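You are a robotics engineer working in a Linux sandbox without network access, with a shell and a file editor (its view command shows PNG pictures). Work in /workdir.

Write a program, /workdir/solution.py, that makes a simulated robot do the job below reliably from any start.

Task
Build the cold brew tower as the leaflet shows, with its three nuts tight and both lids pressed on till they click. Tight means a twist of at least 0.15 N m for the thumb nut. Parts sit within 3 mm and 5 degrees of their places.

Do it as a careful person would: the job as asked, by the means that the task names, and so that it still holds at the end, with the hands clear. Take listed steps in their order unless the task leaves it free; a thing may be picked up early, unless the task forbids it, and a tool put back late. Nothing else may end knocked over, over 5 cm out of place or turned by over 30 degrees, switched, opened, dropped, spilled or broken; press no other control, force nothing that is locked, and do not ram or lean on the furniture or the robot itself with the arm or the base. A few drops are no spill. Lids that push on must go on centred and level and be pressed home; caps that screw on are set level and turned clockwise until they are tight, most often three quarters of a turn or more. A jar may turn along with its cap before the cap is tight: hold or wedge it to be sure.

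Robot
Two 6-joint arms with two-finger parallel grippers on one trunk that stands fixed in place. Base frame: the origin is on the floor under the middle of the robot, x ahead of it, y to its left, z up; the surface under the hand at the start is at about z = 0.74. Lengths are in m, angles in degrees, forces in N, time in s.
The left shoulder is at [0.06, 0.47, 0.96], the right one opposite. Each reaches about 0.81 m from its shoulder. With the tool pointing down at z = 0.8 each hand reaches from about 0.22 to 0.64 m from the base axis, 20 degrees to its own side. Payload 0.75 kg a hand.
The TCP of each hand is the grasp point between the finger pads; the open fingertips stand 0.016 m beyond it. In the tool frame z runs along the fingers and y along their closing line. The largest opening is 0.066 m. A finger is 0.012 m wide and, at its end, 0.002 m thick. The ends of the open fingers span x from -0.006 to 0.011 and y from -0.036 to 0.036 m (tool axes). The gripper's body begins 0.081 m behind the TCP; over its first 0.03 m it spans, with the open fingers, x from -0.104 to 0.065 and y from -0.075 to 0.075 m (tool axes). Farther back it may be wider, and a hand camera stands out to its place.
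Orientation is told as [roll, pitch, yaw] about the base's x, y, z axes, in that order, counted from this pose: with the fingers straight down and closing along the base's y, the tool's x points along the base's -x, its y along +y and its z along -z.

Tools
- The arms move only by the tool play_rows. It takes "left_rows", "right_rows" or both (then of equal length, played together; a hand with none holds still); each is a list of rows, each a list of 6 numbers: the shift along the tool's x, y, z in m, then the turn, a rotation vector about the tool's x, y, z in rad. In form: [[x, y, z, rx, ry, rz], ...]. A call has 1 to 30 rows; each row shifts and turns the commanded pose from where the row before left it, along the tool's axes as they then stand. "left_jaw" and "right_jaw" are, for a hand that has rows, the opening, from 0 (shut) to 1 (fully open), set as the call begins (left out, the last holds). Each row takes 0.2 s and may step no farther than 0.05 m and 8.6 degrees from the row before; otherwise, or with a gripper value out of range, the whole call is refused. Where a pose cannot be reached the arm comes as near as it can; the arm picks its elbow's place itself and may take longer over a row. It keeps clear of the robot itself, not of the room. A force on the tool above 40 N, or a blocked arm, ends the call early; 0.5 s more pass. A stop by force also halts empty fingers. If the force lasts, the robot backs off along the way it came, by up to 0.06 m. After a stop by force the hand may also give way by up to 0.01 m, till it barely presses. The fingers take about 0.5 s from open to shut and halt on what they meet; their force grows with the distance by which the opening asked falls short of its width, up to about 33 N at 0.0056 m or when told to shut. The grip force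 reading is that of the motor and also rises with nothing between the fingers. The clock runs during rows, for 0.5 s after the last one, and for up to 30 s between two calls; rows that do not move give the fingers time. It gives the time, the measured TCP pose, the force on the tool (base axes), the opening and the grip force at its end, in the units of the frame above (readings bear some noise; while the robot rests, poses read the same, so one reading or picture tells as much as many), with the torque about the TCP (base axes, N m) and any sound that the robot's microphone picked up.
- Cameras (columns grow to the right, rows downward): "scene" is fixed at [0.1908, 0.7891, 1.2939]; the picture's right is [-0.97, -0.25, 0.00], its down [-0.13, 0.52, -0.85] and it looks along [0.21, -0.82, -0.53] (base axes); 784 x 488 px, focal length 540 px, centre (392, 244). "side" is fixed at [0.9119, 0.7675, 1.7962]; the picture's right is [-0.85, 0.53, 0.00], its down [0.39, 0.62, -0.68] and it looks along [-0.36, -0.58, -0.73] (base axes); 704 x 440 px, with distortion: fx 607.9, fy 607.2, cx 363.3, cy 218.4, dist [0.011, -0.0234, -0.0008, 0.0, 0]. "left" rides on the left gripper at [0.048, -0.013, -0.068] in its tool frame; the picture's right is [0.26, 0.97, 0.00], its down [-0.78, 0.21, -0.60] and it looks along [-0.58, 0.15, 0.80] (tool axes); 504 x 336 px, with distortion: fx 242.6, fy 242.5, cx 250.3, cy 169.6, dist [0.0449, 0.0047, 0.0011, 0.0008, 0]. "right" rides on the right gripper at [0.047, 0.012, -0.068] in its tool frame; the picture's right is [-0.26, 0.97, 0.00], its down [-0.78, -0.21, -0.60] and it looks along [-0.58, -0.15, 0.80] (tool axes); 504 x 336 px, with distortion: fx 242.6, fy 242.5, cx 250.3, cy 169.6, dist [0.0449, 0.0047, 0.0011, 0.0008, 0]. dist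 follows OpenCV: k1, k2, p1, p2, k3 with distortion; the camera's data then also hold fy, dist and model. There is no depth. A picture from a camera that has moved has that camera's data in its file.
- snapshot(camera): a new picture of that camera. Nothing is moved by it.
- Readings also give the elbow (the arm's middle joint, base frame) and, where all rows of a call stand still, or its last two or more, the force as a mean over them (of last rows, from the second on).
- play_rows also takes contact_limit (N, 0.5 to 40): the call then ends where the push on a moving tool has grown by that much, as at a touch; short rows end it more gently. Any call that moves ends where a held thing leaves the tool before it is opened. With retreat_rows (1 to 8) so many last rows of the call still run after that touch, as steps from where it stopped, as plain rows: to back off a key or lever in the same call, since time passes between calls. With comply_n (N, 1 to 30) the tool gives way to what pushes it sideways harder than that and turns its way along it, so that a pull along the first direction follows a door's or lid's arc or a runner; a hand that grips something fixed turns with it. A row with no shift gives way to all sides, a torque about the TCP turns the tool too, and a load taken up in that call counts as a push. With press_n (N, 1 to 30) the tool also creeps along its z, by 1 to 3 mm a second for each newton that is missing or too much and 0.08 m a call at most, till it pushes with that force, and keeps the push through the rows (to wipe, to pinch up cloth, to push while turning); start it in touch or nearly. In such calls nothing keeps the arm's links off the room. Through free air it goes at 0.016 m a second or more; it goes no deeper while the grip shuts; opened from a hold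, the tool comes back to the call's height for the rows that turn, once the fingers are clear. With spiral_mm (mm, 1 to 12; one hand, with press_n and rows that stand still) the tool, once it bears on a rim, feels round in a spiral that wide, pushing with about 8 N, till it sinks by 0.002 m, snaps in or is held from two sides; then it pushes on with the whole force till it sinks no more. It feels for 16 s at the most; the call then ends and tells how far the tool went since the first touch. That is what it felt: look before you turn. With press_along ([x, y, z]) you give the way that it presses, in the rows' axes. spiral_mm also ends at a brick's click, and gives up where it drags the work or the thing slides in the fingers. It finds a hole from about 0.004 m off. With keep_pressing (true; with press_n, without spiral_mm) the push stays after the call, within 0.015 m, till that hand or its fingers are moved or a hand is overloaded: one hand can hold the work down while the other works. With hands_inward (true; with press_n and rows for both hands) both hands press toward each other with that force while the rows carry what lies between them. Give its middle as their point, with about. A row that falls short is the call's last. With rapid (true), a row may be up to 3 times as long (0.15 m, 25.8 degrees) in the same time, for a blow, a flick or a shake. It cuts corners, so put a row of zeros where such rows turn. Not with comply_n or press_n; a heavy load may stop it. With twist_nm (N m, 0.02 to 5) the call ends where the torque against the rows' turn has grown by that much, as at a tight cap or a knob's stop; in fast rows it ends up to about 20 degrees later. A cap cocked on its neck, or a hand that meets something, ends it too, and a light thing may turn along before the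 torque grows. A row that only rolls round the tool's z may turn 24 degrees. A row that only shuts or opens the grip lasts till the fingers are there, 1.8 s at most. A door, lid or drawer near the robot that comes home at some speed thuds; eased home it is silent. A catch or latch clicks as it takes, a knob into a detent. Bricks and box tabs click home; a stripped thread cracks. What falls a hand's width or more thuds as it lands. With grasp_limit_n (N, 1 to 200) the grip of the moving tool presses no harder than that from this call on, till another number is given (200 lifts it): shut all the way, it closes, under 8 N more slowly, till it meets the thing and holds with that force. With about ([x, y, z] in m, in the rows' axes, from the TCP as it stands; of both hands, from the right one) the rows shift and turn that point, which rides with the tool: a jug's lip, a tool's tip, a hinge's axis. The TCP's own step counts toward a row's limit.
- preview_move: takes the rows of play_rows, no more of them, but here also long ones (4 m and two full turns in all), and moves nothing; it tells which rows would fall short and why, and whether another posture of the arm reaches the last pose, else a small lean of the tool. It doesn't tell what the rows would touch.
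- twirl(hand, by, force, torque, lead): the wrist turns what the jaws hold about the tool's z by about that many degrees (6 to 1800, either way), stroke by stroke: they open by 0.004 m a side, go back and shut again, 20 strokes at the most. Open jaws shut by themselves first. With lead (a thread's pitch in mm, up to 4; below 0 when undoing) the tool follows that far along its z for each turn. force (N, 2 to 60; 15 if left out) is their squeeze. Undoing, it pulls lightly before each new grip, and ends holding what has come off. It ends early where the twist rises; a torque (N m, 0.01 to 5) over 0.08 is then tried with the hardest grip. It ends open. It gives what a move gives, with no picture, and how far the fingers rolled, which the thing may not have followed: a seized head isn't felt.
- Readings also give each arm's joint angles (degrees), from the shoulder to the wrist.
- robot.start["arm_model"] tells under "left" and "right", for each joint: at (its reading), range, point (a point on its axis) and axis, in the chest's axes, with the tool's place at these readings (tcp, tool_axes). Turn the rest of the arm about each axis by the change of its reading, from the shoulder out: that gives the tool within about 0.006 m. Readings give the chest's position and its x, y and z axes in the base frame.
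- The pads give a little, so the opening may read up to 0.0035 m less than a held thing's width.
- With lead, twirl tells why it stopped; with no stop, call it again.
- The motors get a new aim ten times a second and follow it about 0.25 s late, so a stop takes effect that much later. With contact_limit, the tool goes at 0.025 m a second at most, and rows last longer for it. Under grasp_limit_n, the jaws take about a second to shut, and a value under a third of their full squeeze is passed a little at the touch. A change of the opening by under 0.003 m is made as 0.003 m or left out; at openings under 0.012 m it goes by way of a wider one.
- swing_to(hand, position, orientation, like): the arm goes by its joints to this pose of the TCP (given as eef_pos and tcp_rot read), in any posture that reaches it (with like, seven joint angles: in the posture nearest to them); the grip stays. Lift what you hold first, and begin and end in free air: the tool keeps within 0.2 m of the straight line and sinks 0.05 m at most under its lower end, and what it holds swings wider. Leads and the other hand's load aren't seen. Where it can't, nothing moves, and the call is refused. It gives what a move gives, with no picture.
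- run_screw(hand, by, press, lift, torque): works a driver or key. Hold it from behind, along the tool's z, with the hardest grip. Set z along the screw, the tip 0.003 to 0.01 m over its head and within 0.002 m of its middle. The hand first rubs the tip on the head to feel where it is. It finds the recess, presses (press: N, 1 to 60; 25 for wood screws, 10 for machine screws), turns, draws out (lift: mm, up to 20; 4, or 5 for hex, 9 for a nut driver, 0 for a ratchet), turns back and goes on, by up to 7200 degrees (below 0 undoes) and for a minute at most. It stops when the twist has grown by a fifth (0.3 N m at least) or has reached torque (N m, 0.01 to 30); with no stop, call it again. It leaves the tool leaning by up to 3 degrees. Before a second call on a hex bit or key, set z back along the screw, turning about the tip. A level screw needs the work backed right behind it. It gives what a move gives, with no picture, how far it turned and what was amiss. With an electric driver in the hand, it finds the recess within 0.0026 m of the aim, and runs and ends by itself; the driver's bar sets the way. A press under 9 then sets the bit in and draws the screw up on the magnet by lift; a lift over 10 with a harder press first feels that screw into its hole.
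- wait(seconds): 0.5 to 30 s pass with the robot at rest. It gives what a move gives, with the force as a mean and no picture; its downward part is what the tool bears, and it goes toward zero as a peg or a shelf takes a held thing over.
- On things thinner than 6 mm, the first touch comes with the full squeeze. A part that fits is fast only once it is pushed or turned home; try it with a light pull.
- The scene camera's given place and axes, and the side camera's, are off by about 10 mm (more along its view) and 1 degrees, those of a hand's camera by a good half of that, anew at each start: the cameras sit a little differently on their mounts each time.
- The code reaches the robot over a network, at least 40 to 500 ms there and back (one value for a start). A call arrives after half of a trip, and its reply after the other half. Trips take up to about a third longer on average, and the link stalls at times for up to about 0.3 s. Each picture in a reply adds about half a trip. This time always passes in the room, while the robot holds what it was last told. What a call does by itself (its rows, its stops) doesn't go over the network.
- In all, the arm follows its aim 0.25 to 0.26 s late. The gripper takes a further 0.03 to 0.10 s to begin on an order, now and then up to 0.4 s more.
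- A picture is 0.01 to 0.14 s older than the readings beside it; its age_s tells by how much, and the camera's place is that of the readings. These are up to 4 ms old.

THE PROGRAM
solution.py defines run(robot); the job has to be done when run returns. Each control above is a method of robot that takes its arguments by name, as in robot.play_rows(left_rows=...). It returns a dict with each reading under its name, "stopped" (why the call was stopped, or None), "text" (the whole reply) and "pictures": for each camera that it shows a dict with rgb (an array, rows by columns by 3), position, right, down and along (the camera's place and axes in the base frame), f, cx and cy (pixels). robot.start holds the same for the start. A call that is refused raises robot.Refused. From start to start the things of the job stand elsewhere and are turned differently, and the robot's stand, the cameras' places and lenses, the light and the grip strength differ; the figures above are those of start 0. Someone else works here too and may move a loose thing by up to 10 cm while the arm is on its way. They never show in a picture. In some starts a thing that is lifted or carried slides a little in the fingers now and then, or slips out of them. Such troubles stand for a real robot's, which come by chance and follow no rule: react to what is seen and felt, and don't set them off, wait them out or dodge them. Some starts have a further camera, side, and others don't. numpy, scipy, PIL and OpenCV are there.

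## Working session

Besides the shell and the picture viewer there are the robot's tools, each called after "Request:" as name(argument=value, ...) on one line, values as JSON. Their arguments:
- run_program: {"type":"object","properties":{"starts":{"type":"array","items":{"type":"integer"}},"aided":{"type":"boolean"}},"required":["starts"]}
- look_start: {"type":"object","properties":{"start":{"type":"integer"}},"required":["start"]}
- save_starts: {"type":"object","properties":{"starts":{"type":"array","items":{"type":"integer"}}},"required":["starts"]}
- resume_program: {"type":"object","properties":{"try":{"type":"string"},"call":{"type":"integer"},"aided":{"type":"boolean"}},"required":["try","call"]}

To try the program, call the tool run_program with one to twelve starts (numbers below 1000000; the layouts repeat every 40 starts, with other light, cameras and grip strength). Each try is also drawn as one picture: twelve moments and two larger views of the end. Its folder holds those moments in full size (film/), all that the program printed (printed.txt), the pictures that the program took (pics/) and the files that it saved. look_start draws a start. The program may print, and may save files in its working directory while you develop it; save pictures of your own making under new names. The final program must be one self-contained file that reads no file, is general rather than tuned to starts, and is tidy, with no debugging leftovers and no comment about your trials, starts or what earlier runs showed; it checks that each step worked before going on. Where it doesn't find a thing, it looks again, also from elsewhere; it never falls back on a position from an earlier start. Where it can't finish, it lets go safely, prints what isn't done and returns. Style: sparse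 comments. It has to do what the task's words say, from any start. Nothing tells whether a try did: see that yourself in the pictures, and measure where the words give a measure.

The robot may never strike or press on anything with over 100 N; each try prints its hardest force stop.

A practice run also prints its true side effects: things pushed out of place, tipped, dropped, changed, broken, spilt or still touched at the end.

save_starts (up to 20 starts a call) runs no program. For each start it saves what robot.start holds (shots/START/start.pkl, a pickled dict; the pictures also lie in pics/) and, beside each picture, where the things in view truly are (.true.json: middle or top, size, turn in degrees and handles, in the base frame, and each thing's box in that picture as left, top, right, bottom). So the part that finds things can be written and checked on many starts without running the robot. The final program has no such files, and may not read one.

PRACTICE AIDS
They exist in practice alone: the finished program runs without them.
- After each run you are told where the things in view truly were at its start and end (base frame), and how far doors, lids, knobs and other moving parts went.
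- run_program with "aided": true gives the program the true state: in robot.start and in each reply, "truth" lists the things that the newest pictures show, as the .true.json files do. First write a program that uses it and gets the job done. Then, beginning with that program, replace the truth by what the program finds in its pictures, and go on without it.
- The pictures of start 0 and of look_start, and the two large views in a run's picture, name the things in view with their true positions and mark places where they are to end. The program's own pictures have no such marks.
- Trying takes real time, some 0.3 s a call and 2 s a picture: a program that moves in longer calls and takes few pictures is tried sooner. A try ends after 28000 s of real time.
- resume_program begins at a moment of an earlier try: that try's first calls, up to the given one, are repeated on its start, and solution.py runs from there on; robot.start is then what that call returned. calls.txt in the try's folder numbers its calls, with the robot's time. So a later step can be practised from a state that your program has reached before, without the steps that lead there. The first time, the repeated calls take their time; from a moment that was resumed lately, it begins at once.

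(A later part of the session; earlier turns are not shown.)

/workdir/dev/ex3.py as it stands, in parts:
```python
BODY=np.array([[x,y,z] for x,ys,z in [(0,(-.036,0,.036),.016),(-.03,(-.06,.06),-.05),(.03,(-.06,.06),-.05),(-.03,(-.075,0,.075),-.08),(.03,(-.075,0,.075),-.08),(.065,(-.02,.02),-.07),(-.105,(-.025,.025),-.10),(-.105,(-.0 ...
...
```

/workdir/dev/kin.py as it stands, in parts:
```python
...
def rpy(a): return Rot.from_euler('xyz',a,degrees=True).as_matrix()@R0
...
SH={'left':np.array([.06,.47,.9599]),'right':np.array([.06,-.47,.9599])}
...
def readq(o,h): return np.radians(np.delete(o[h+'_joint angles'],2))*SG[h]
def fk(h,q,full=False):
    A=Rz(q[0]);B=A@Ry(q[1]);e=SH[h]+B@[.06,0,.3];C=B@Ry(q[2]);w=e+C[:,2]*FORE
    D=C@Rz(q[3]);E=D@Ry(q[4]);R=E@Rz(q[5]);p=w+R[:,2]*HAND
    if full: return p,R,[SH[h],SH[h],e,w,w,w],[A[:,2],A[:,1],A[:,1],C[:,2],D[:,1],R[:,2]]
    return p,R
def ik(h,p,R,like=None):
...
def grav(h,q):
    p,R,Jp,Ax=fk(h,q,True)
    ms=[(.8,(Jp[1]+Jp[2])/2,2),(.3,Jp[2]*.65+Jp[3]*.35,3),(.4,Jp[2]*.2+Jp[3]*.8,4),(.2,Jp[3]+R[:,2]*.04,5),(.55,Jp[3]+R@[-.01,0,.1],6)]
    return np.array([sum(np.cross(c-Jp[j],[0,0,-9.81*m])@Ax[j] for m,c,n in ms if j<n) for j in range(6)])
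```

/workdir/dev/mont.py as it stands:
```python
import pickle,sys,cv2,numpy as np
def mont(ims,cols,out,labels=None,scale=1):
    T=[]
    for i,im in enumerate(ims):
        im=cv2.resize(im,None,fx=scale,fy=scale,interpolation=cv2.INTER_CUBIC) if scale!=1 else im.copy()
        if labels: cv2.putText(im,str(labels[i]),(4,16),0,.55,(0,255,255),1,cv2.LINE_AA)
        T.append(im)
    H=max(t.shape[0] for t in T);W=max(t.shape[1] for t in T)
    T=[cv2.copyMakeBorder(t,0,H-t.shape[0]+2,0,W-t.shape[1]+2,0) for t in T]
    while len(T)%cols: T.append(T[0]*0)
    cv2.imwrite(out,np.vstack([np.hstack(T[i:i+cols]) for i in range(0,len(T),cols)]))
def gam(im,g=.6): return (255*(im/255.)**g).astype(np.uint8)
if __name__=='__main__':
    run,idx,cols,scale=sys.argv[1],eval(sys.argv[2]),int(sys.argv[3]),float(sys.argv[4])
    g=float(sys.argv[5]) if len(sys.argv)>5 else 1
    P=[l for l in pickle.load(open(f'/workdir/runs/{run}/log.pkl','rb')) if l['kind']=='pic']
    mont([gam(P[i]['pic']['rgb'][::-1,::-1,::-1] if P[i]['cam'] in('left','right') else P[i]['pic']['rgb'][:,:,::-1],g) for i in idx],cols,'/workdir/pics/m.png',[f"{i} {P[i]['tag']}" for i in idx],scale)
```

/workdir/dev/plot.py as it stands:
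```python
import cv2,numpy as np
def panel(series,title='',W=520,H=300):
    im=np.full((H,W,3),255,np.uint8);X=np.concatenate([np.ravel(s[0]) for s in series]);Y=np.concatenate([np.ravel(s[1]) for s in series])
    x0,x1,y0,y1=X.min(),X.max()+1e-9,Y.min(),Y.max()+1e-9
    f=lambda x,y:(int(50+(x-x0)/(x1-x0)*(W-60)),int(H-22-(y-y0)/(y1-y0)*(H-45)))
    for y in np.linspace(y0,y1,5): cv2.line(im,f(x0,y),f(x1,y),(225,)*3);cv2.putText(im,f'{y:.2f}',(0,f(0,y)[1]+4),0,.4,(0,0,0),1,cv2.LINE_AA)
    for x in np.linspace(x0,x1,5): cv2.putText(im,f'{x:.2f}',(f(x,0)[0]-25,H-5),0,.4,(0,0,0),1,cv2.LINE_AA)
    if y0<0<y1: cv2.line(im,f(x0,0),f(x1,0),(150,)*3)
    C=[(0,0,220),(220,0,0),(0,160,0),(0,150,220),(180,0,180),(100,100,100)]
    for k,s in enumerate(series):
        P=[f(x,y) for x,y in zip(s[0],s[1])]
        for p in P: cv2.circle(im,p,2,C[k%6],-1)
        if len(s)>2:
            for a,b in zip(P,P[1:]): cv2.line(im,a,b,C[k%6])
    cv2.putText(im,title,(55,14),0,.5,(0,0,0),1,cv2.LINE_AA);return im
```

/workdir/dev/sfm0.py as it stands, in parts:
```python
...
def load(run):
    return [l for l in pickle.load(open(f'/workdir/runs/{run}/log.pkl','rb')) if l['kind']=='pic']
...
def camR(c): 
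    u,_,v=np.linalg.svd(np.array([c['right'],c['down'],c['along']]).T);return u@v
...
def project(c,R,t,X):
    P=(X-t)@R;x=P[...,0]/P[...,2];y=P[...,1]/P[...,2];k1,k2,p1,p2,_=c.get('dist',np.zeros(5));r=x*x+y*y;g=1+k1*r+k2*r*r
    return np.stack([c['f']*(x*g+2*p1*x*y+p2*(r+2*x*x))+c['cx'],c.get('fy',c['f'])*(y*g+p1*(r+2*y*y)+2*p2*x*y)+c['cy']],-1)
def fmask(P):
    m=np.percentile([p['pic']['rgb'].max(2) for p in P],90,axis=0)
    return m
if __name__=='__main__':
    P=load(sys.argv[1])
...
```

```bash
cd /workdir; f=runs/007_start0/printed.txt; for j in 0 1 2; do grep "ramp j$j" $f | sed 's/.*ramp j. //; s/dq.*dp//; s/F.*//' | tr -s ' ' | tr '\n' ';'; echo; done;  grep -A42 -m1 'sing' $f | cut -c1-170 | grep -v '^right_\|^chest\|^left_'
```

```text
0 [-1.8 0.2 -9.9] ;5 [ -1.9 0.5 -10. ] ;10 [ -3.6 4. -10. ] ;15 [-4.8 7.4 -9.9] ;16 [-5. 7.9 -9.8] ;17 [ -5.3 8. -10. ] ;18 [-5.5 8.5 -9.9] ;18 [-5.7 8.9 -9.9] ;18 [-5.8 9. -9.8] ;14 [-5.8 9. -9.8] ;12 [-4.6 8.9 -9.4] ;10 [-4.7 8.2 -9.5] ;8 [-4.2 6.8 -9.6] ;7 [-4.1 6. -9.5] ;6 [-4. 5.6 -9.3] ;5 [-4.1 5.5 -9.3] ;4 [-3.7 4.8 -9.4] ;3 [-3.3 3.3 -9.4] ;2 [-3. 2.8 -9.4] ;1 [-2.9 1.7 -9.4] ;0 [-3. 1.6 -9.4] ;-1 [-2.2 0.4 -9.4] ;
0 [-2.2 0.3 -9.4] ;5 [-1.3 0.8 -9.4] ;10 [ -1.7 0.5 -10.4] ;15 [ -1.8 0.6 -15.4] ;16 [ -1.7 0.5 -15.4] ;17 [ -1.6 0.6 -15.4] ;18 [ -1.1 0.6 -16. ] ;18 [ -1.1 0.6 -16.1] ;18 [ -1.1 0.6 -16.2] ;14 [ -2.2 0. -16.5] ;12 [ -2. 0.4 -16.4] ;10 [ -2.4 0.1 -16.5] ;8 [ -1.5 -0.7 -16.4] ;7 [ -1.4 -0.9 -16.3] ;6 [ -1.7 -0.6 -15.7] ;5 [ -1.7 -0.6 -15.6] ;4 [ -1.9 -0.6 -15.3] ;3 [ -2.6 -0.7 -14.9] ;2 [ -2.6 -0.7 -14.7] ;1 [ -1.8 0.1 -12.6] ;0 [ -1.9 0. -12.1] ;-1 [ -2.2 -0.1 -12.1] ;
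0 [ -2.2 -0.1 -11.8] ;5 [ -2.1 -0.5 -11.6] ;10 [ -4. -1.3 -14.6] ;15 [ -6.9 -3.1 -18.4] ;16 [ -7.4 -3.2 -18.9] ;17 [ -8. -2.9 -19.8] ;18 [ -9. -3.1 -20.5] ;18 [-10.6 -4.2 -20.7] ;18 [-10.5 -4.2 -20.6] ;14 [-10.5 -3.2 -20.6] ;12 [ -9.7 -4.1 -20.1] ;10 [ -8.3 -3.2 -18.2] ;8 [ -6.5 -2.6 -16.2] ;7 [ -6.4 -2.5 -16.1] ;6 [ -6.3 -2.5 -15.9] ;5 [ -6.2 -2.3 -15.5] ;4 [ -5.7 -2.3 -14.8] ;3 [ -5.5 -1.9 -13.9] ;2 [ -4.1 -1.6 -11.7] ;1 [ -3.4 -0.9 -11.5] ;0 [ -3.1 -1.2 -11.3] ;-1 [ -3.1 -1.2 -11.2] ;
>> sing dq [ 0.29  0.45  0.02 -1.    0.23  0.8 ] dp [-1.3  1.4 -4.8] F [0.1, -0.1, 1.9] [-0.02, 0.06, -0.01] 58.2 None []
r [ 0.56 -0.42  0.93] err [-1.5  1.3 -4. ] [-0.3  0.7  0.3] F [0.9, -0.3, 1.4] q [  5.9  10.9 117.7  -1.7   2.1   1.5] w 0.066 t 59.2 None
>> sing dq [ 0.19  0.38  0.02 -1.7   0.3   1.5 ] dp [-1.5  1.3 -4. ] F [0.9, -0.3, 1.4] [-0.04, 0.09, -0.01] 59.2 None []
r [ 0.56 -0.42  0.9 ] err [-2.5  1.6 -4.3] [0.1 0.7 0. ] F [1.4, -0.1, 2.0] q [  5.9  14.7 119.5   0.6  -3.4  -0.5] w 0.066 t 60.4 None
>> sing dq [ 0.19  0.32  0.18  0.6   0.29 -0.5 ] dp [-2.5  1.6 -4.3] F [1.4, -0.1, 2.0] [0.02, 0.1, -0.03] 60.4 None []
r [ 0.56 -0.42  0.87] err [-2.3  1.1 -3.8] [ 0.   0.6 -0. ] F [0.8, -0.6, 3.3] q [  5.9  19.  120.5   0.7  -8.8  -0.5] w 0.066 t 61.6 None
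>> sing dq [ 0.19  0.33  0.12  0.7   0.24 -0.5 ] dp [-2.3  1.1 -3.8] F [0.8, -0.6, 3.3] [0.01, 0.08, -0.07] 61.6 None []
r [ 0.56 -0.42  0.92] err [ -7.7   0.1 -20.2] [-0.2  2.4  0.1] F [0.0, 0.7, -2.7] q [  5.8  13.3 119.5   1.3  -0.4  -1.3] w 0.066 t 63.0 None
>> sing dq [ 0.09  1.55  1.21  1.3  -0.35 -1.3 ] dp [ -7.7   0.1 -20.2] F [0.0, 0.7, -2.7] [0.02, -0.1, -0.04] 63.0 None []
r [ 0.56 -0.42  0.96] err [ -5.9   1.  -20.8] [-0.5  2.4  0.3] F [1.4, -1.0, -2.7] q [  5.9   8.8 116.6  -0.7   7.1   0.4] w 0.066 t 64.2 None
>> sing dq [ 0.19  1.65  1.12 -0.7  -0.27  0.4 ] dp [ -5.9   1.  -20.8] F [1.4, -1.0, -2.7] [-0.01, -0.07, 0.04] 64.2 None []
r [ 0.56 -0.42  0.87] err [-1.7  0.8 -4.1] [ 0.   0.6 -0.1] F [0.9, -1.5, 1.1] q [  5.9  19.1 120.4   1.2  -8.8  -0.9] w 0.066 t 66.1 None
>> sing dq [ 0.19  0.43  0.02  1.2   0.24 -0.9 ] dp [-1.7  0.8 -4.1] F [0.9, -1.5, 1.1] [0.04, 0.09, -0.02] 66.1 None []
r [ 0.56 -0.42  0.97] err [ -5.9   1.1 -21.4] [-0.5  2.4  0.3] F [-0.1, -0.5, -3.4] q [  5.9   7.7 115.8  -0.4   8.9   0.1] w 0.066 t 68.1 None
>> sing dq [ 0.19  1.57  1.18 -0.4  -0.35  0.1 ] dp [ -5.9   1.1 -21.4] F [-0.1, -0.5, -3.4] [-0.03, -0.05, -0.02] 68.1 None []
>> swing dq [-0.25  0.4   0.93 -0.1  -0.23  0.1 ] dp [-2.  -4.5 -7.1] F [-2.9, -3.4, -1.1] [0.07, -0.03, -0.06] 70.1 None []
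r [ 0.38 -0.17  0.85] err [-4.6 -7.3 -5.6] [-1.   0.9 -0.2] F [-3.0, -3.6, 0.5] q [42.9 25.4 97.2 -0.1 58.8 -0.1] w 0.066 t 71.3 None
r [ 0.38 -0.17  0.78] err [-0.9 -3.3 -3.3] [-0.4  0.3 -0.2] F [0.8, 0.1, 1.3] q [43.  33.4 98.7 -0.1 48.5  0. ] w 0.0 t 72.7 None
r [ 0.38 -0.17  0.73] err [-0.8 -2.9 26. ] [-0.4  0.3 -0.2] F [-0.3, 0.4, 0.9] q [43.  36.1 98.7 -0.1 45.7  0. ] w 0.0 t 74.6 stopped in row 4 (right hand): the force on 
_torque: [-0.02, -0.01, 0.02]
right joints allow a turn about the tool's z of: [170.0, -170.0]
stopped in row 4 (right hand): the force on the tool changed by as much as was asked; the commanded pose now lies on the row's line, as far along as the tool got
>> touch dq [-0.15 -3.58  0.42 -0.1   3.65  0.  ] dp [-0.8 -2.9 26. ] F [-0.3, 0.4, 0.9] [-0.02, -0.01, 0.02] 74.6 stopped in row 4 (right hand): the force on the tool ch
r [ 0.38 -0.17  0.73] err [-0.8 -2.9 26.1] [-0.4  0.3 -0.2] F [-0.2, -0.7, -0.2] q [43.  36.1 98.7 -0.1 45.7  0. ] w 0.0 t 75.4 None
r [ 0.38 -0.17  0.73] err [-0.8 -2.9 26.1] [-0.4  0.3 -0.2] F [-1.4, -1.3, 0.2] q [43.  36.1 98.7 -0.1 45.8  0. ] w 0.0 t 76.2 None
r [ 0.38 -0.17  0.78] err [-3.9 -5.8 17.3] [-1.3  1.2 -0.2] F [0.2, 0.3, -2.0] q [43.  31.  98.2 -0.1 52.6  0. ] w 0.0 t 77.2 None
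r [ 0.38 -0.17  0.74] err [ 1.3 -1.  30.6] [-0.1  0.  -0.2] F [0.1, -0.1, 2.0] q [43.  34.4 98.3 -0.1 47.4  0. ] w 0.0 t 78.3 None
r [ 0.38  -0.17   0.736] err [ 1.1 -1.2 30.3] [-0.1  0.  -0.2] F [-0.8, 0.1, 2.0] q [43.  35.  98.3 -0.1 46.9  0. ] w 0.0 t 79.1 None
r [ 0.38  -0.17   0.732] err [ 1.2 -1.  30.6] [-0.1  0.  -0.2] F [0.0, 0.2, 2.6] q [43.  35.5 98.3 -0.1 46.4  0. ] w 0.0 t 79.9 None
r [ 0.38  -0.17   0.728] err [ 1.1 -1.1 30.1] [-0.1  0.  -0.2] F [-0.1, -0.1, 1.9] q [43.  36.1 98.3 -0.1 45.8  0. ] w 0.0 t 80.7 None
r [ 0.38  -0.17   0.724] err [ 1.4 -1.1 32.3] [-0.1  0.  -0.2] F [-0.9, -2.1, 7.5] q [43.  36.3 98.3 -0.2 45.5  0. ] w 0.0 t 81.5 None
r [ 0.38 -0.17  0.72] err [ 1.5 -1.1 36.3] [-0.1 -0.1 -0.2] F [-4.3, -4.4, 13.9] q [43.  36.3 98.3 -0.2 45.5  0. ] w 0.0 t 82.3 None
r [ 0.38  -0.17   0.716] err [ 1.6 -1.1 40.2] [-0.1 -0.1 -0.2] F [-6.1, -5.6, 20.9] q [43.  36.3 98.3 -0.2 45.5  0. ] w 0.0 t 83.1 None
r [ 0.38  -0.17   0.712] err [ 1.7 -1.1 44.2] [-0.1 -0.1 -0.2] F [-8.5, -8.6, 26.8] q [43.  36.3 98.3 -0.2 45.4  0. ] w 0.0 t 83.9 None
r [ 0.38  -0.17   0.708] err [ 1.8 -1.1 48.2] [-0.1 -0.1 -0.2] F [-11.4, -11.9, 32.5] q [43.  36.3 98.3 -0.2 45.4  0. ] w 0.0 t 84.7 None
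r [ 0.38  -0.17   0.808] err [-3.7 -5.8 16.9] [-1.2  1.2 -0.2] F [-0.3, 0.2, -3.2] q [43.  27.9 97.3 -0.1 56.6  0. ] w 0.0 t 85.9 None
>> swing dq [ 0.33  1.    0.03 -0.1  -0.03  0.2 ] dp [ 0.5  1.8 -5.8] F [3.8, 0.9, 1.2] [0.01, -0.01, -0.05] 87.8 None []
```

```bash
cd /workdir/dev; cat > fr2.py <<'E'
from kin import *
from plot import *
from mont import *
np.set_printoptions(precision=3,suppress=True,linewidth=200)
L=pickle.load(open('../runs/007_start0/log.pkl','rb'))
k=[i for i,l in enumerate(L) if l['kind']=='mark'][0]
def jac(h,q):
    p,R,P,A=fk(h,q,True);return np.array([np.r_[np.cross(a,p-o),a] for o,a in zip(P,A)]).T
for l in L[k-9:k-1]:
    q=readq(l['o'],'right');print(np.degrees(q-ik('right',l['p'],l['R'],q)),jac('right',q).T@np.r_[l['o']['right_wrist_force'],l['o']['right_wrist_torque']])
D={h:[] for h in SH};last={}
for l in L[k:]:
    if l['kind']!='move': continue
    h=l['h'];q=readq(l['o'],h);qc=ik(h,l['p'],l['R'],q)
    if h in last and abs(qc-last[h]).max()>1e-6: D[h].append((np.degrees(q-qc),np.degrees(qc-last[h]),grav(h,q),jac(h,q).T@np.r_[l['o'][h+'_wrist_force'],l['o'][h+'_wrist_torque']]))
    last[h]=qc
ims=[];im2=[]
for j in range(6):
    S=[];S2=[]
    for h in SH:
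        e,d,g,t=[np.array([x[k][j] for x in D[h]]) for k in range(4)]
        for m in (d>1.5,d<-1.5): S.append(((g if 0<j<5 else d)[m],e[m]));S2.append((t[m],e[m]))
    ims.append(panel(S,f'joint {j}: err vs gravity; L+ red L- blue R+ green R- orange'));im2.append(panel(S2,f'joint {j} err vs read torque'))
mont(ims+im2[:3],3,'../pics/m.png')
E
python3 fr2.py
```

```text
[-0.152 -3.847 -0.079 -0.1    4.126  0.   ] [ 0.251 -0.72  -0.169  0.113  0.162  0.02 ]
[-0.152 -3.9   -0.014 -0.1    4.113  0.   ] [ 0.064 -1.146 -0.595  0.035 -0.004 -0.   ]
[-0.152 -3.857  0.062 -0.1    3.995  0.   ] [-0.012 -0.762 -0.305  0.015  0.072  0.01 ]
[-0.152 -4.218  0.147 -0.2    4.171  0.   ] [-0.416 -2.753 -0.628 -0.109  0.535  0.01 ]
[-0.152 -4.784  0.243 -0.2    4.641  0.   ] [-0.108 -4.56  -0.152 -0.04   1.523 -0.021]
[-0.152 -5.353  0.349 -0.2    5.105  0.   ] [ 0.044 -7.135 -0.705  0.002  2.015 -0.021]
[-0.152 -5.927  0.464 -0.2    5.463  0.   ] [-0.233 -8.756 -0.208 -0.067  2.972  0.009]
[-0.152 -6.504  0.59  -0.2    5.914  0.   ] [ -0.456 -10.283   0.454  -0.09    3.931   0.038]
```

View /workdir/pics/m.png

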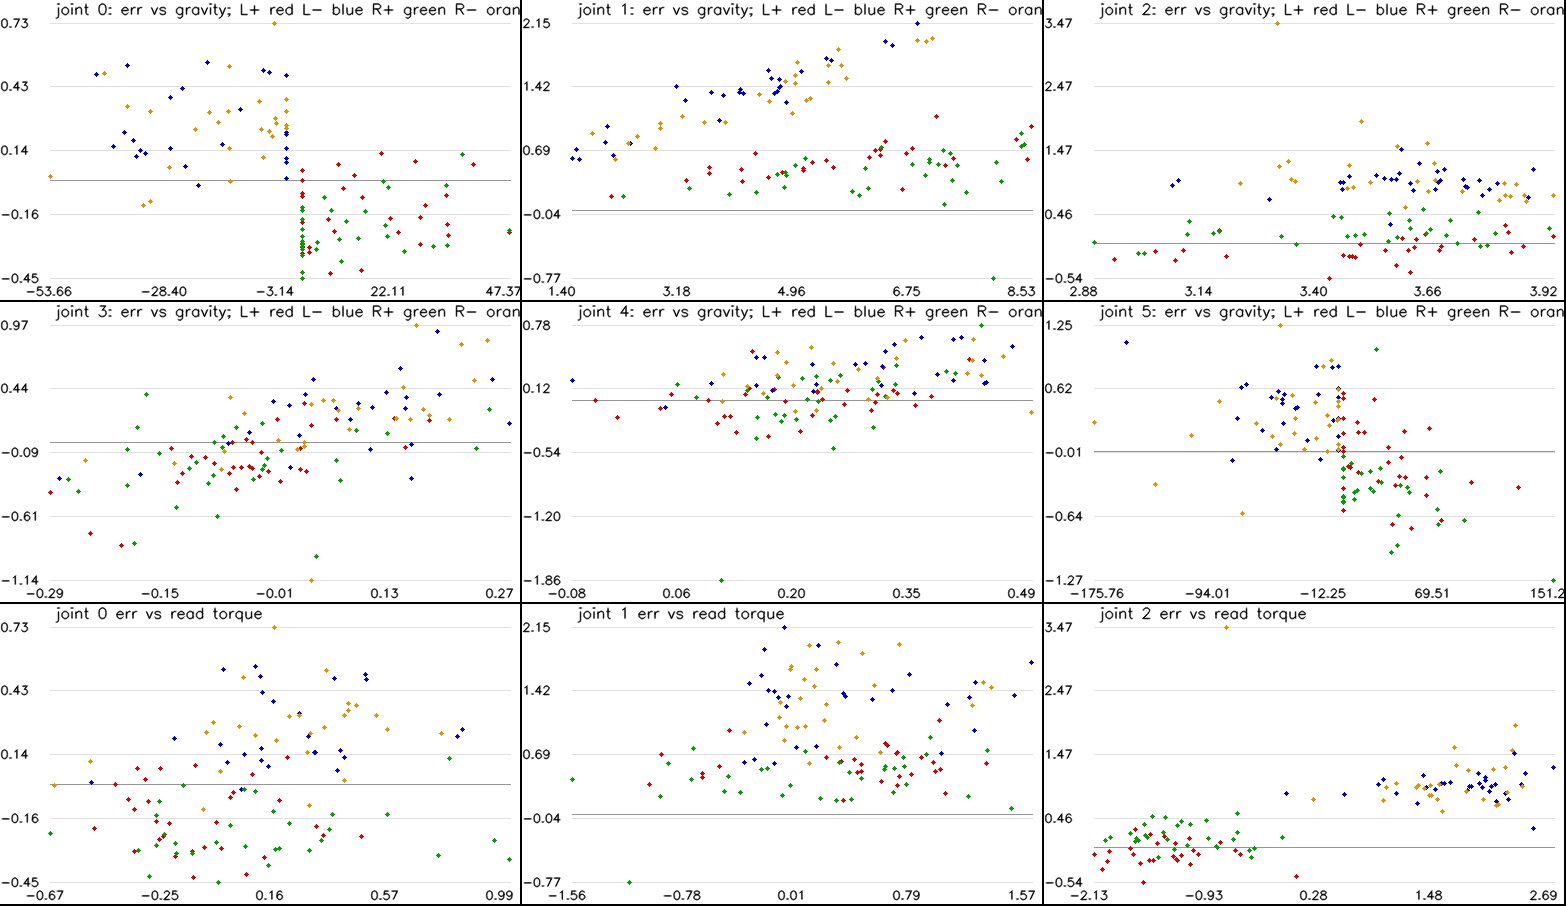

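```bash
cd /workdir/dev; cat >> fr2.py <<'E'
ims=[]
for j in (0,1,2,3,4,5):
    S=[]
    e,d,g,t=[np.array([x[k][j] for h in SH for x in D[h]]) for k in range(4)];n=np.arange(len(e))
    small=np.isclose(abs(d),1.7189,atol=.01)
    r=e-[0,.2,.15,1.2,.7,0][j]*g
    for m in ((d>1.5)&small,(d<-1.5)&small,(d>1.5)&~small,(d<-1.5)&~small): S.append((n[m],np.clip(r[m],-1,1)))
    ims.append(panel(S,f'joint {j}: small+ red small- blue big+ green big- orange',780))
mont(ims,2,'../pics/m.png')
E
python3 fr2.py >/dev/null
```

```text
(no output)
```

View /workdir/pics/m.png

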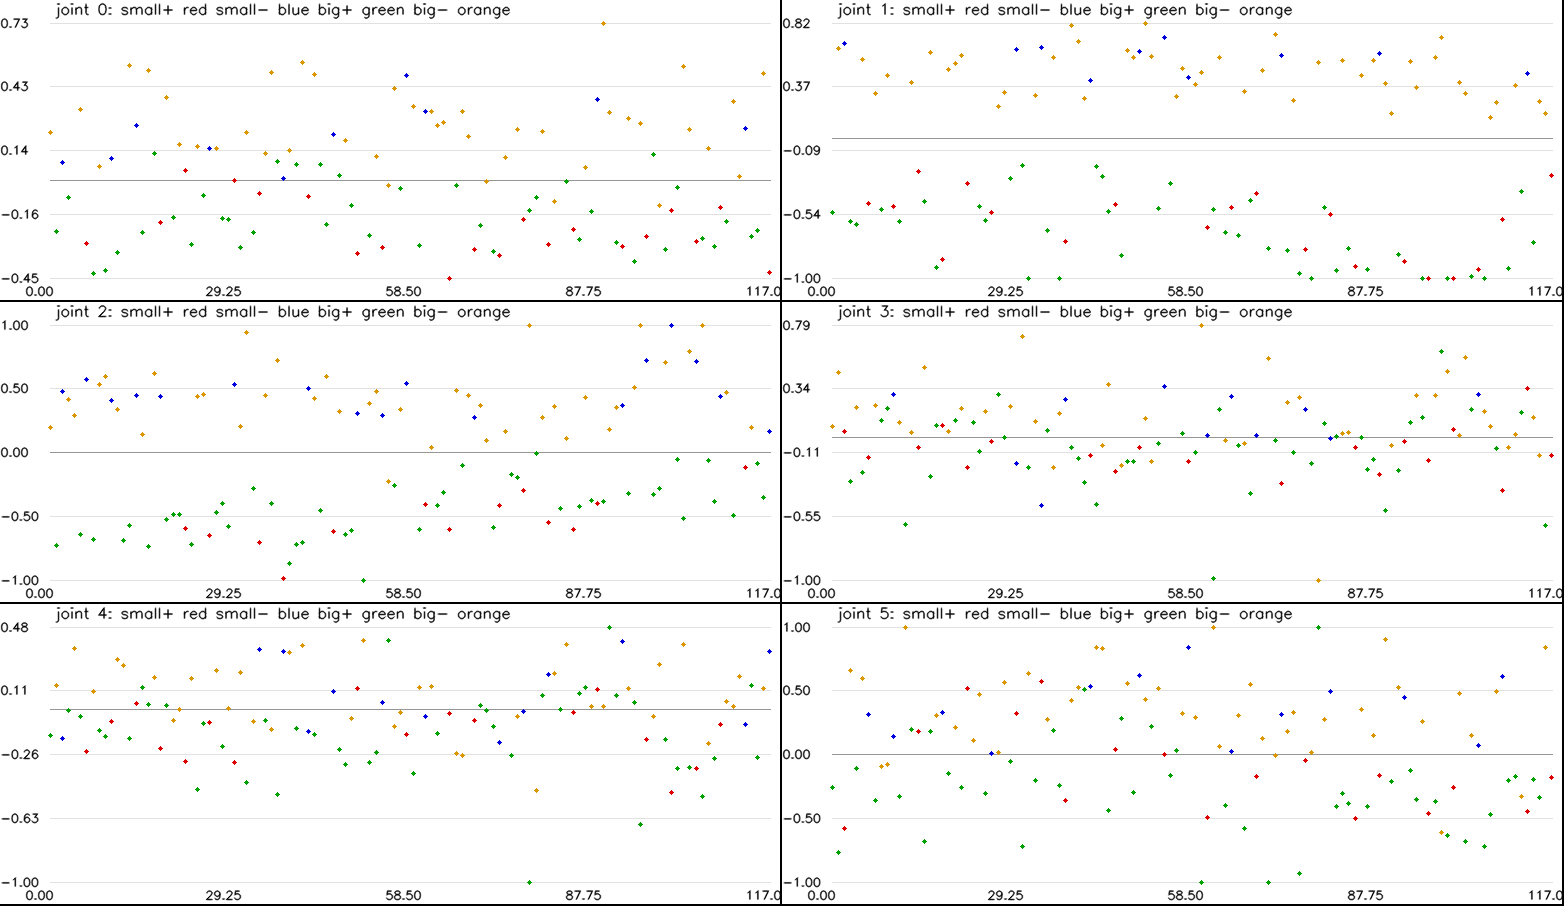

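```bash
cd /workdir/dev; cat > chk1.py <<'E'
from sfm0 import *
P=load('005_start0')
for h in SH:
    T=[]
    for p in P:
        if p['cam']==h:
            R=rpy(p['o'][h+'_tcp_rot']);c=p['pic'];T.append((R,c['position']-p['o'][h+'_eef_pos'],camR(c),p['tag'],readq(p['o'],h)))
    m=Rot.from_matrix([t[0].T@t[2] for t in T]).mean().as_matrix()
    A=np.vstack([np.c_[t[2]@m.T,np.eye(3)] for t in T]);b=np.concatenate([t[1] for t in T]);x=np.linalg.lstsq(A,b,rcond=None)[0]
    print(h,x*1000,(A@x-b).reshape(-1,3).std(0)*1000,m)
    print(np.degrees([Rot.from_matrix(t[0].T@t[2]@m.T).as_rotvec() for t in T]).std(0))
    for t,r in list(zip(T,(A@x-b).reshape(-1,3)))[12:30]: print(t[3],r*1000,np.degrees(Rot.from_matrix(t[0].T@t[2]@m.T).as_rotvec()))
E
python3 chk1.py | head -30
```

```text
left [ 47.563 -12.578 -68.093  -1.645  -0.858   1.061] [0.166 0.16  0.18 ] [[ 0.257 -0.775 -0.577]
 [ 0.966  0.206  0.153]
 [ 0.001 -0.597  0.802]]
[0.039 0.034 0.034]
cal [-0.169  0.231  0.046] [ 0.028 -0.005  0.032]
cal [ 0.07   0.337 -0.024] [ 0.038 -0.046  0.024]
cal [-0.293 -0.056 -0.096] [0.024 0.021 0.026]
cal [ 0.168  0.193 -0.075] [-0.002 -0.01   0.083]
back01 [ 0.17   0.243 -0.25 ] [ 0.01  -0.042  0.011]
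back0-1 [-0.039 -0.095  0.105] [-0.039 -0.039 -0.018]
back11 [-0.103 -0.001 -0.059] [-0.073 -0.047 -0.025]
back1-1 [-0.144  0.053 -0.038] [-0.024  0.012 -0.037]
back21 [-0.334 -0.002 -0.081] [-0.037 -0.005  0.035]
back2-1 [-0.206  0.118 -0.057] [-0.009  0.011  0.031]
back31 [-0.148 -0.261 -0.18 ] [-0.062 -0.02   0.006]
back3-1 [-0.162 -0.224  0.282] [-0.051 -0.022 -0.036]
back41 [-0.081  0.031 -0.005] [-0.06  -0.052 -0.007]
back4-1 [0.148 0.145 0.037] [ 0.031 -0.025 -0.023]
back51 [-0.026 -0.161 -0.143] [-0.038 -0.041 -0.018]
back5-1 [-0.045 -0.084 -0.163] [-0.024 -0.015  0.043]
cal [0.193 0.17  0.196] [ 0.08   0.011 -0.032]
cal [-0.246 -0.142  0.013] [ 0.088 -0.024 -0.093]
right [ 47.512  12.629 -67.816   0.089  -1.548   0.473] [0.142 0.161 0.179] [[-0.255 -0.776 -0.577]
 [ 0.967 -0.204 -0.153]
 [ 0.001 -0.596  0.803]]
[0.034 0.04  0.029]
cal [-0.137 -0.007  0.146] [0.019 0.024 0.039]
cal [ 0.087 -0.136  0.582] [-0.024  0.063  0.018]
cal [-0.015  0.152 -0.295] [0.069 0.002 0.025]
cal [-0.123  0.162  0.124] [-0.008 -0.017  0.018]
```

```bash
cd /workdir/dev; cat > cal0.py <<'E'
from sfm0 import *
from mont import *
CAL={'left':([0.081,0.315,-0.362,1.411,2.222,2.357],[0.875,0.639,4.762],[-0.302,-0.41,0]),'right':([-0.006,0.24,-0.433,1.399,-0.465,-4.615],[-9.191,7.729,4.954],[0.379,-0.702,0])}
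mount=pickle.load(open('sfm2_005_start0.pkl','rb'))[4]
def tool(o,h):
    q=ik(h,np.array(o[h+'_eef_pos']),rpy(o[h+'_tcp_rot']),readq(o,h));return fk(h,q+np.radians(CAL[h][0]))
def cam(p):
    h=p['cam'];t,R=tool(p['o'],h)
    return R@Rot.from_rotvec(np.radians(CAL[h][2])).as_matrix()@mount[h][1],t+R@(mount[h][0]+np.array(CAL[h][1])/1000)
def rect(p,o,eu,ev,ur,vr,S=4,g=.5,step=10):
    u=np.arange(ur[0],ur[1],1/S)/1000;v=np.arange(vr[0],vr[1],1/S)/1000;U,V=np.meshgrid(u,v)
    uv=project(p['pic'],*cam(p),o+U[...,None]*eu+V[...,None]*ev).astype(np.float32)
    im=gam(cv2.remap(p['pic']['rgb'][:,:,::-1],uv[...,0],uv[...,1],cv2.INTER_CUBIC),g);ov=im.copy()
    for a in range(-300,301,step):
        c=(0,0,255) if a==0 else (0,255,255)
        x=int((a-ur[0])*S);y=int((a-vr[0])*S)
        cv2.line(ov,(x,0),(x,im.shape[0]),c);cv2.line(ov,(0,y),(im.shape[1],y),c)
    im=cv2.addWeighted(im,.75,ov,.25,0)
    for a in range(-300,301,2*step):
        x=int((a-ur[0])*S);y=int((a-vr[0])*S)
        cv2.putText(im,str(a),(x-10,im.shape[0]-4),0,.4,(0,255,0));cv2.putText(im,str(a),(0,y+4),0,.4,(0,255,0))
    return im
if __name__=='__main__':
    L=pickle.load(open('../runs/004_start0/log.pkl','rb'));o=None;P=[]
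    for l in L:
        if l['kind']=='move': o=l['o']
        else: l['o']=o;P.append(l)
    ims=[]
    t,R=tool(P[1]['o'],'left');ims.append(rect(P[1],t,R[:,0],R[:,2],(-120,90),(-230,25),3))
    t,R=tool(P[0]['o'],'left');ims.append(rect(P[0],t-R[:,1]*.04,R[:,0],R[:,2],(-60,60),(-130,25),4.5))
    t,R=tool(P[5]['o'],'left');ims.append(rect(P[5],t,R[:,1],R[:,2],(-90,90),(-150,25),4))
    cv2.imwrite('../pics/m.png',np.hstack([cv2.copyMakeBorder(i,0,770-i.shape[0],0,4,0) for i in ims]))
E
python3 cal0.py
```

```text
(no output)
```

View /workdir/pics/m.png

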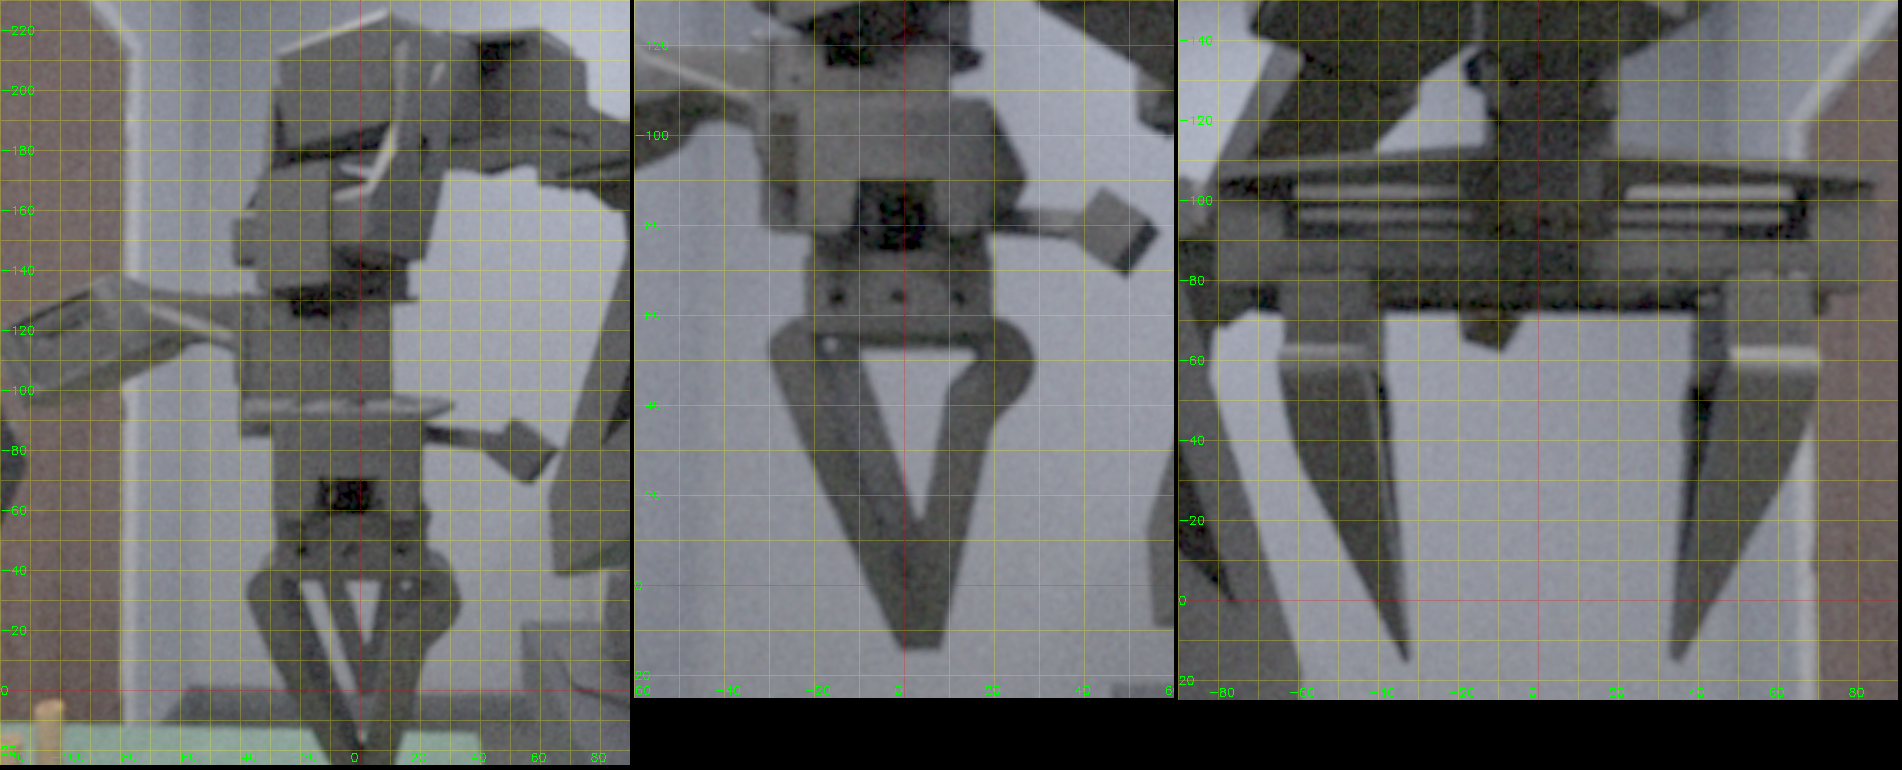

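```bash
mkdir -p /workdir/src; cd /workdir/src; cat > a_kin.py <<'E'
"""Builds the cold brew tower with two arms, guided by the hand cameras."""
import itertools

import cv2
import numpy as np
from scipy.optimize import least_squares
from scipy.spatial.transform import Rotation

MM = 0.001
DEG = np.pi / 180
UP = np.array([0.0, 0.0, 1.0])
TABLE, TRAY = 0.74, 0.745


class Trouble(Exception):
    pass


# ---------------------------------------------------------------- kinematics

SHOULDER = {"left": np.array([0.06, 0.47, 0.96]), "right": np.array([0.06, -0.47, 0.96])}
SENSE = {"left": np.array([-1, 1, 1, -1, 1, -1.0]), "right": np.ones(6)}
UPPER_ARM, FOREARM, HAND = np.array([0.05955, 0.0, 0.3]), 0.3, 0.19974
LOWEST = np.radians([-120, -98, 22, -165, -100, -168])
HIGHEST = np.radians([120, 67, 165, 165, 121, 168])
DOWN = np.diag([-1.0, 1.0, -1.0])


def norm(v):
    return np.linalg.norm(v, axis=-1)


def unit(v):
    return v / norm(v)[..., None]


def turn(axis, angle):
    c, s = np.cos(angle), np.sin(angle)
    i, j = (axis + 1) % 3, (axis + 2) % 3
    m = np.zeros(np.shape(angle) + (3, 3))
    m[..., axis, axis] = 1
    m[..., i, i], m[..., j, j], m[..., j, i], m[..., i, j] = c, c, s, -s
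    return m


def from_rotvec(v):
    return Rotation.from_rotvec(v).as_matrix()


def to_rotvec(m):
    return Rotation.from_matrix(m).as_rotvec()


def frame(rotation=None, position=(0, 0, 0)):
    rotation = np.eye(3) if rotation is None else rotation
    t = np.zeros(np.broadcast_shapes(rotation.shape[:-2], np.shape(position)[:-1]) + (4, 4))
    t[..., :3, :3], t[..., :3, 3], t[..., 3, 3] = rotation, position, 1
    return t


def inverse(t):
    return np.linalg.inv(t)


def carry(t, points):
    return np.asarray(points) @ np.swapaxes(t[..., :3, :3], -1, -2) + (
        t[..., None, :3, 3] if t.ndim > 2 else t[:3, 3])


def shifted(t, shift):
    return frame(t[..., :3, :3], t[..., :3, 3] + shift)


def heading(angle):
    return np.array([np.cos(angle), np.sin(angle), 0.0])


def bearing(v):
    return np.arctan2(v[1], v[0])


def wrap(angle, period=2 * np.pi):
    return (angle + period / 2) % period - period / 2


def aim(azimuth, tilt, roll=0.0):
    """Tool axes with the fingers leaning by tilt from straight down towards azimuth."""
    return turn(2, azimuth) @ turn(1, -tilt) @ DOWN @ turn(2, roll)


def links(hand, q):
    """The tool's pose, a point on each joint's axis, and the axes."""
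    q = np.asarray(q)
    waist = turn(2, q[..., 0])
    upper = waist @ turn(1, q[..., 1])
    fore = upper @ turn(1, q[..., 2])
    rolled = fore @ turn(2, q[..., 3])
    tool = rolled @ turn(1, q[..., 4]) @ turn(2, q[..., 5])
    elbow = SHOULDER[hand] + upper @ UPPER_ARM
    wrist = elbow + FOREARM * fore[..., 2]
    shoulder = SHOULDER[hand] + 0 * elbow
    points = np.stack([shoulder, shoulder, elbow, wrist, wrist, wrist], -2)
    axes = np.stack([waist[..., 2], waist[..., 1], waist[..., 1], fore[..., 2], rolled[..., 1], tool[..., 2]], -2)
    return frame(tool, wrist + HAND * tool[..., 2]), points, axes


def forward(hand, q):
    return links(hand, q)[0]


def jacobian(hand, q, point=None):
    pose, points, axes = links(hand, q)
    point = pose[:3, 3] if point is None else point
    return np.hstack([np.cross(axes, point - points), axes]).T


def joints(hand, pose, like=None):
    """Elbow-up joint angles for a pose, the wrist as near to like as it gets; None out of reach."""
    r = pose[:3, :3]
    w = pose[:3, 3] - HAND * r[:, 2] - SHOULDER[hand]
    d, upper = norm(w), norm(UPPER_ARM)
    if not 0.1 < d < upper + FOREARM:
        return None
    slope = np.arctan2(np.hypot(w[0], w[1]), w[2])
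    q0 = bearing(w)
    q1 = slope - np.arccos((upper**2 + d * d - FOREARM**2) / (2 * upper * d)) - np.arctan2(UPPER_ARM[0], UPPER_ARM[2])
    q2 = slope + np.arccos((FOREARM**2 + d * d - upper**2) / (2 * FOREARM * d)) - q1
    m = (turn(2, q0) @ turn(1, q1 + q2)).T @ r
    near = 0.0 if like is None else like[3]
    q3 = near + wrap(np.arctan2(m[1, 2], m[0, 2]) - near, np.pi)
    m = turn(2, q3).T @ m
    q4 = np.arctan2(m[0, 2], m[2, 2])
    m = turn(1, q4).T @ m
    q5 = np.arctan2(m[1, 0], m[0, 0])
    return np.array([q0, q1, q2, q3, q4, q5 if like is None else like[5] + wrap(q5 - like[5])])


def gravity_torque(hand, q):
    pose, points, axes = links(hand, q)
    elbow, wrist, along = points[..., 2, :], points[..., 3, :], pose[..., :3, 2]
    masses = [(0.8, (SHOULDER[hand] + elbow) / 2, 2), (0.7, 0.39 * elbow + 0.61 * wrist, 3),
              (0.75, wrist + 0.084 * along, 5)]
    return sum(-9.81 * mass * np.cross(axes, centre[..., None, :] - points)[..., 2] * (np.arange(6) < count)
               for mass, centre, count in masses)


def blend(start, end, count):
    """Poses evenly spaced from start (left out) to end."""
    t = np.arange(1, count + 1)[:, None] / count
    spin = to_rotvec(end[:3, :3] @ start[:3, :3].T)
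    return frame(from_rotvec(t * spin) @ start[:3, :3], start[:3, 3] + t * (end[:3, 3] - start[:3, 3]))
E
cd /workdir/dev; cat > design.py <<'E'
import sys;sys.path.insert(0,'../src')
from a_kin import *
import pickle,sfm0
np.set_printoptions(precision=3,suppress=True,linewidth=200)
P=sfm0.load('005_start0');mount=pickle.load(open('sfm2_005_start0.pkl','rb'))[4]
M={h:cv2.erode((sfm0.fmask([p for p in P if p['cam']==h])>60).astype(np.uint8),np.ones((15,15))) for h in SHOULDER}
c=P[0]['pic']
from ex3 import BODY
E
sed -i '1i import numpy as np' ex3.py
cat >> design.py <<'E'
rng=np.random.default_rng(0)
U,V=np.meshgrid(np.linspace(-.19,.19,14),np.linspace(-.13,.13,9))
LF=[np.c_[x+V.ravel()*.5,y+U.ravel(),.87+V.ravel()*.866] for x,y in[(.78,-.17),(.82,0),(.78,.14)]]
def pose(h,a):
    s=-1 if h=='left' else 1
    return frame(aim(s*a[3]*DEG,a[4]*DEG,s*a[5]*DEG),[a[0],s*a[1],a[2]])
def cam(h,q,y):
    return forward(h,q+y[:6])@frame(from_rotvec(y[9:12])@mount[h][1],mount[h][0]+y[6:9])
def info(h,q,X):
    C=cam(h,q,np.zeros(12));uv=sfm0.project(c,C[:3,:3],C[:3,3],X);z=(X-C[:3,3])@C[:3,2]
    ok=(z>.05)&(uv[:,0]>8)&(uv[:,0]<496)&(uv[:,1]>8)&(uv[:,1]<328);ok[ok]=M[h][uv[ok,1].astype(int),uv[ok,0].astype(int)]>0
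    I=np.zeros((31,31))
    if ok.sum()<25: return I,0
    X0=X.mean(0);X=X[ok];J=[]
    def f(x):
        C=cam(h,q,x[:12]);Y=X0+(X-X0)@from_rotvec(x[12:15]).T*(1+x[18])+x[15:18];return sfm0.project(c,C[:3,:3],C[:3,3],Y).ravel()
    f0=f(np.zeros(19));J=np.array([(f(np.eye(19)[k]*1e-6)-f0)/1e-6 for k in range(19)]).T/.25
    H=J.T@J;H=H-H[:,:6]@np.linalg.solve(H[:6,:6]+np.eye(6)/(.035*DEG)**2,H[:6])
    k=np.r_[np.arange(12)+(12 if h=='left' else 0),24:31];I[np.ix_(k,k)]=H;return I,ok.sum()
cand=[]
while len(cand)<700:
    p=np.array([rng.uniform(.28,.66),rng.uniform(-.42,.1),rng.uniform(1.02,1.22)]).round(2)
    d=np.array([.8,rng.uniform(-.2,.15),rng.uniform(.8,1.0)])-p;az=bearing(d)/DEG;el=np.arctan2(np.hypot(*d[:2]),-d[2])/DEG
    a=np.r_[p,np.round(np.array([az-15+rng.uniform(-35,35),el-45+rng.uniform(-20,30),rng.uniform(-60,60)])/5)*5]
    T=pose('right',a);q=joints('right',T)
    if q is None or (q<LOWEST+.1).any() or (q>HIGHEST-.1).any() or q[4]<.35 or abs(q[3])>1.2 or abs(q[5])>2.2: continue
    B=carry(T,BODY)
    if B[:,2].min()<1.01 or B[:,1].max()>.17: continue
    I=[];n=[]
    for X in LF:
        A,n1=info('right',q,X);Bm,n2=info('left',joints('left',pose('left',a)),X);I.append(A+Bm);n+=[n1,n2]
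    if np.count_nonzero(n)>=5: cand.append((a,q,np.array(I),n))
W=np.zeros((31,31))
for a in[(.4,-.05,.8,50,15,0),(.38,0,1.0,55,45,0),(.5,-.4,.78,10,0,0),(.33,-.35,.77,20,0,0),(.38,0,.85,85,55,0)]:
    for h in SHOULDER:
        q=joints(h,pose(h,a));o=12 if h=='left' else 0
        def f(y):
            T=forward(h,q+y[:6]);C=cam(h,q,y);return np.r_[T[:3,3],to_rotvec(T[:3,:3]@forward(h,q)[:3,:3].T)*.1,3*(carry(inverse(C),T[:3,3]))]
        J=np.array([(f(np.eye(12)[k]*1e-6)-f(np.zeros(12)))/1e-6 for k in range(12)]).T;W[o:o+12,o:o+12]+=J.T@J/10
pr=np.diag(1/np.r_[np.tile([.5*DEG]*3+[3*DEG]*3+[.006]*3+[.6*DEG]*3,2),[1]*7]**2)
cost=lambda I:np.sqrt(np.einsum('...ij,ji->...',np.linalg.inv(I+pr),W).mean(-1))*1000
IC=np.array([c_[2] for c_ in cand]);S=[]
for n in range(16):
    S.append(int(cost(IC+IC[S].sum(0)+1e9*0).argmin() if not S else np.where(np.isin(np.arange(len(IC)),S),9e9,cost(IC+IC[S].sum(0))).argmin()));print(n+1,cost(IC[S].sum(0)).round(2),end='; ')
print(np.sqrt(np.diag(np.linalg.inv(IC[S].sum(0)[1]+pr)))[:12]/np.array([DEG]*6+[MM]*3+[DEG]*3))
o=[S[0]];R=S[1:]
while R:
    k=min(R,key=lambda k:norm((cand[k][1]-cand[o[-1]][1])*[2,2,2,1,1,1]));o.append(k);R.remove(k)
for k in o: print(cand[k][0],(cand[k][1]/DEG).round(),cand[k][3])
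E
time python3 design.py
```

```text
1 29.31; 2 17.31; 3 5.42; 4 3.32; 5 2.49; 6 2.23; 7 2.06; 8 1.93; 9 1.83; 10 1.76; 11 1.7; 12 1.66; 13 1.61; 14 1.58; 15 1.55; 16 1.52; [0.026 0.052 0.053 0.022 0.026 0.587 0.233 0.517 0.235 0.02  0.021 0.586]
[  0.38  -0.04   1.05 -15.    35.    10.  ] [ 66.  31.  53. -34.  89.  89.] [np.int64(100), np.int64(36), np.int64(62), np.int64(79), np.int64(26), np.int64(103)]
[ 0.54 -0.01  1.05 15.   60.   45.  ] [ 53.  35.  59. -50.  44. 107.] [np.int64(86), np.int64(32), np.int64(87), np.int64(87), np.int64(41), np.int64(90)]
[  0.37   0.04   1.08  20.    45.   -40.  ] [ 69.  29.  56. -36.  66.  15.] [np.int64(29), np.int64(118), np.int64(84), np.int64(85), np.int64(114), np.int64(36)]
[  0.49  -0.17   1.04 -20.    15.   -60.  ] [ 40.  29.  53. -13.  90.  -1.] [np.int64(101), np.int64(74), np.int64(120), np.int64(119), np.int64(79), np.int64(100)]
[  0.35  -0.27   1.16  15.     0.   -20.  ] [ 35.   2.  68.   0. 110.  -0.] [np.int64(126), np.int64(102), np.int64(119), np.int64(120), np.int64(105), np.int64(116)]
[  0.45  -0.15   1.05  50.    15.   -55.  ] [ 38.  19.  67.   3.  79. -67.] [np.int64(25), np.int64(43), np.int64(32), np.int64(48), np.int64(44), np.int64(32)]
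[  0.58  -0.36   1.05  55.    20.   -50.  ] [  6.  26.  57.  15.  83. -99.] [np.int64(81), np.int64(101), np.int64(90), np.int64(72), np.int64(120), np.int64(81)]
[ 0.63 -0.34  1.04 80.   45.   -5.  ] [ -1.  43.  39.  44.  90. -83.] [np.int64(78), np.int64(126), np.int64(112), np.int64(112), np.int64(126), np.int64(88)]
[  0.57  -0.31   1.04  20.     5.   -60.  ] [ 17.  36.  39.   0.  99. -63.] [np.int64(96), np.int64(89), np.int64(100), np.int64(86), np.int64(94), np.int64(90)]
[ 0.64 -0.3   1.07 70.   55.   55.  ] [  2.  36.  51.  52.  74. -19.] [np.int64(93), np.int64(78), np.int64(109), np.int64(116), np.int64(77), np.int64(97)]
[  0.62  -0.27   1.05  15.    55.   -15.  ] [ 21.  16.  87. -14.  23.   1.] [np.int64(45), np.int64(26), np.int64(41), np.int64(63), 0, np.int64(54)]
[  0.36  -0.07   1.07 -50.    -0.   -50.  ] [ 53.  33.  39.   0. 108.  53.] [np.int64(97), np.int64(33), np.int64(71), np.int64(73), np.int64(37), np.int64(100)]
[  0.39  -0.04   1.04 -25.    15.   -35.  ] [ 58.  43.  28. -15. 106.  43.] [np.int64(116), np.int64(56), np.int64(111), np.int64(114), np.int64(62), np.int64(103)]
[ 0.31 -0.3   1.07 10.   50.   -5.  ] [ 55. -35. 133. -44.  51.  59.] [np.int64(107), np.int64(87), np.int64(78), np.int64(101), np.int64(57), np.int64(114)]
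[  0.31  -0.31   1.1   40.    60.   -40.  ] [ 23. -46. 138.  29.  32. -74.] [np.int64(40), np.int64(120), np.int64(91), np.int64(91), np.int64(117), np.int64(48)]
[ 0.36 -0.41  1.12 45.   55.   20.  ] [-17. -32. 124.  52.  66. -55.] [np.int64(123), np.int64(107), np.int64(122), np.int64(126), np.int64(97), np.int64(122)]
real	0m11.132s
user	0m10.950s
sys	0m0.279s
```

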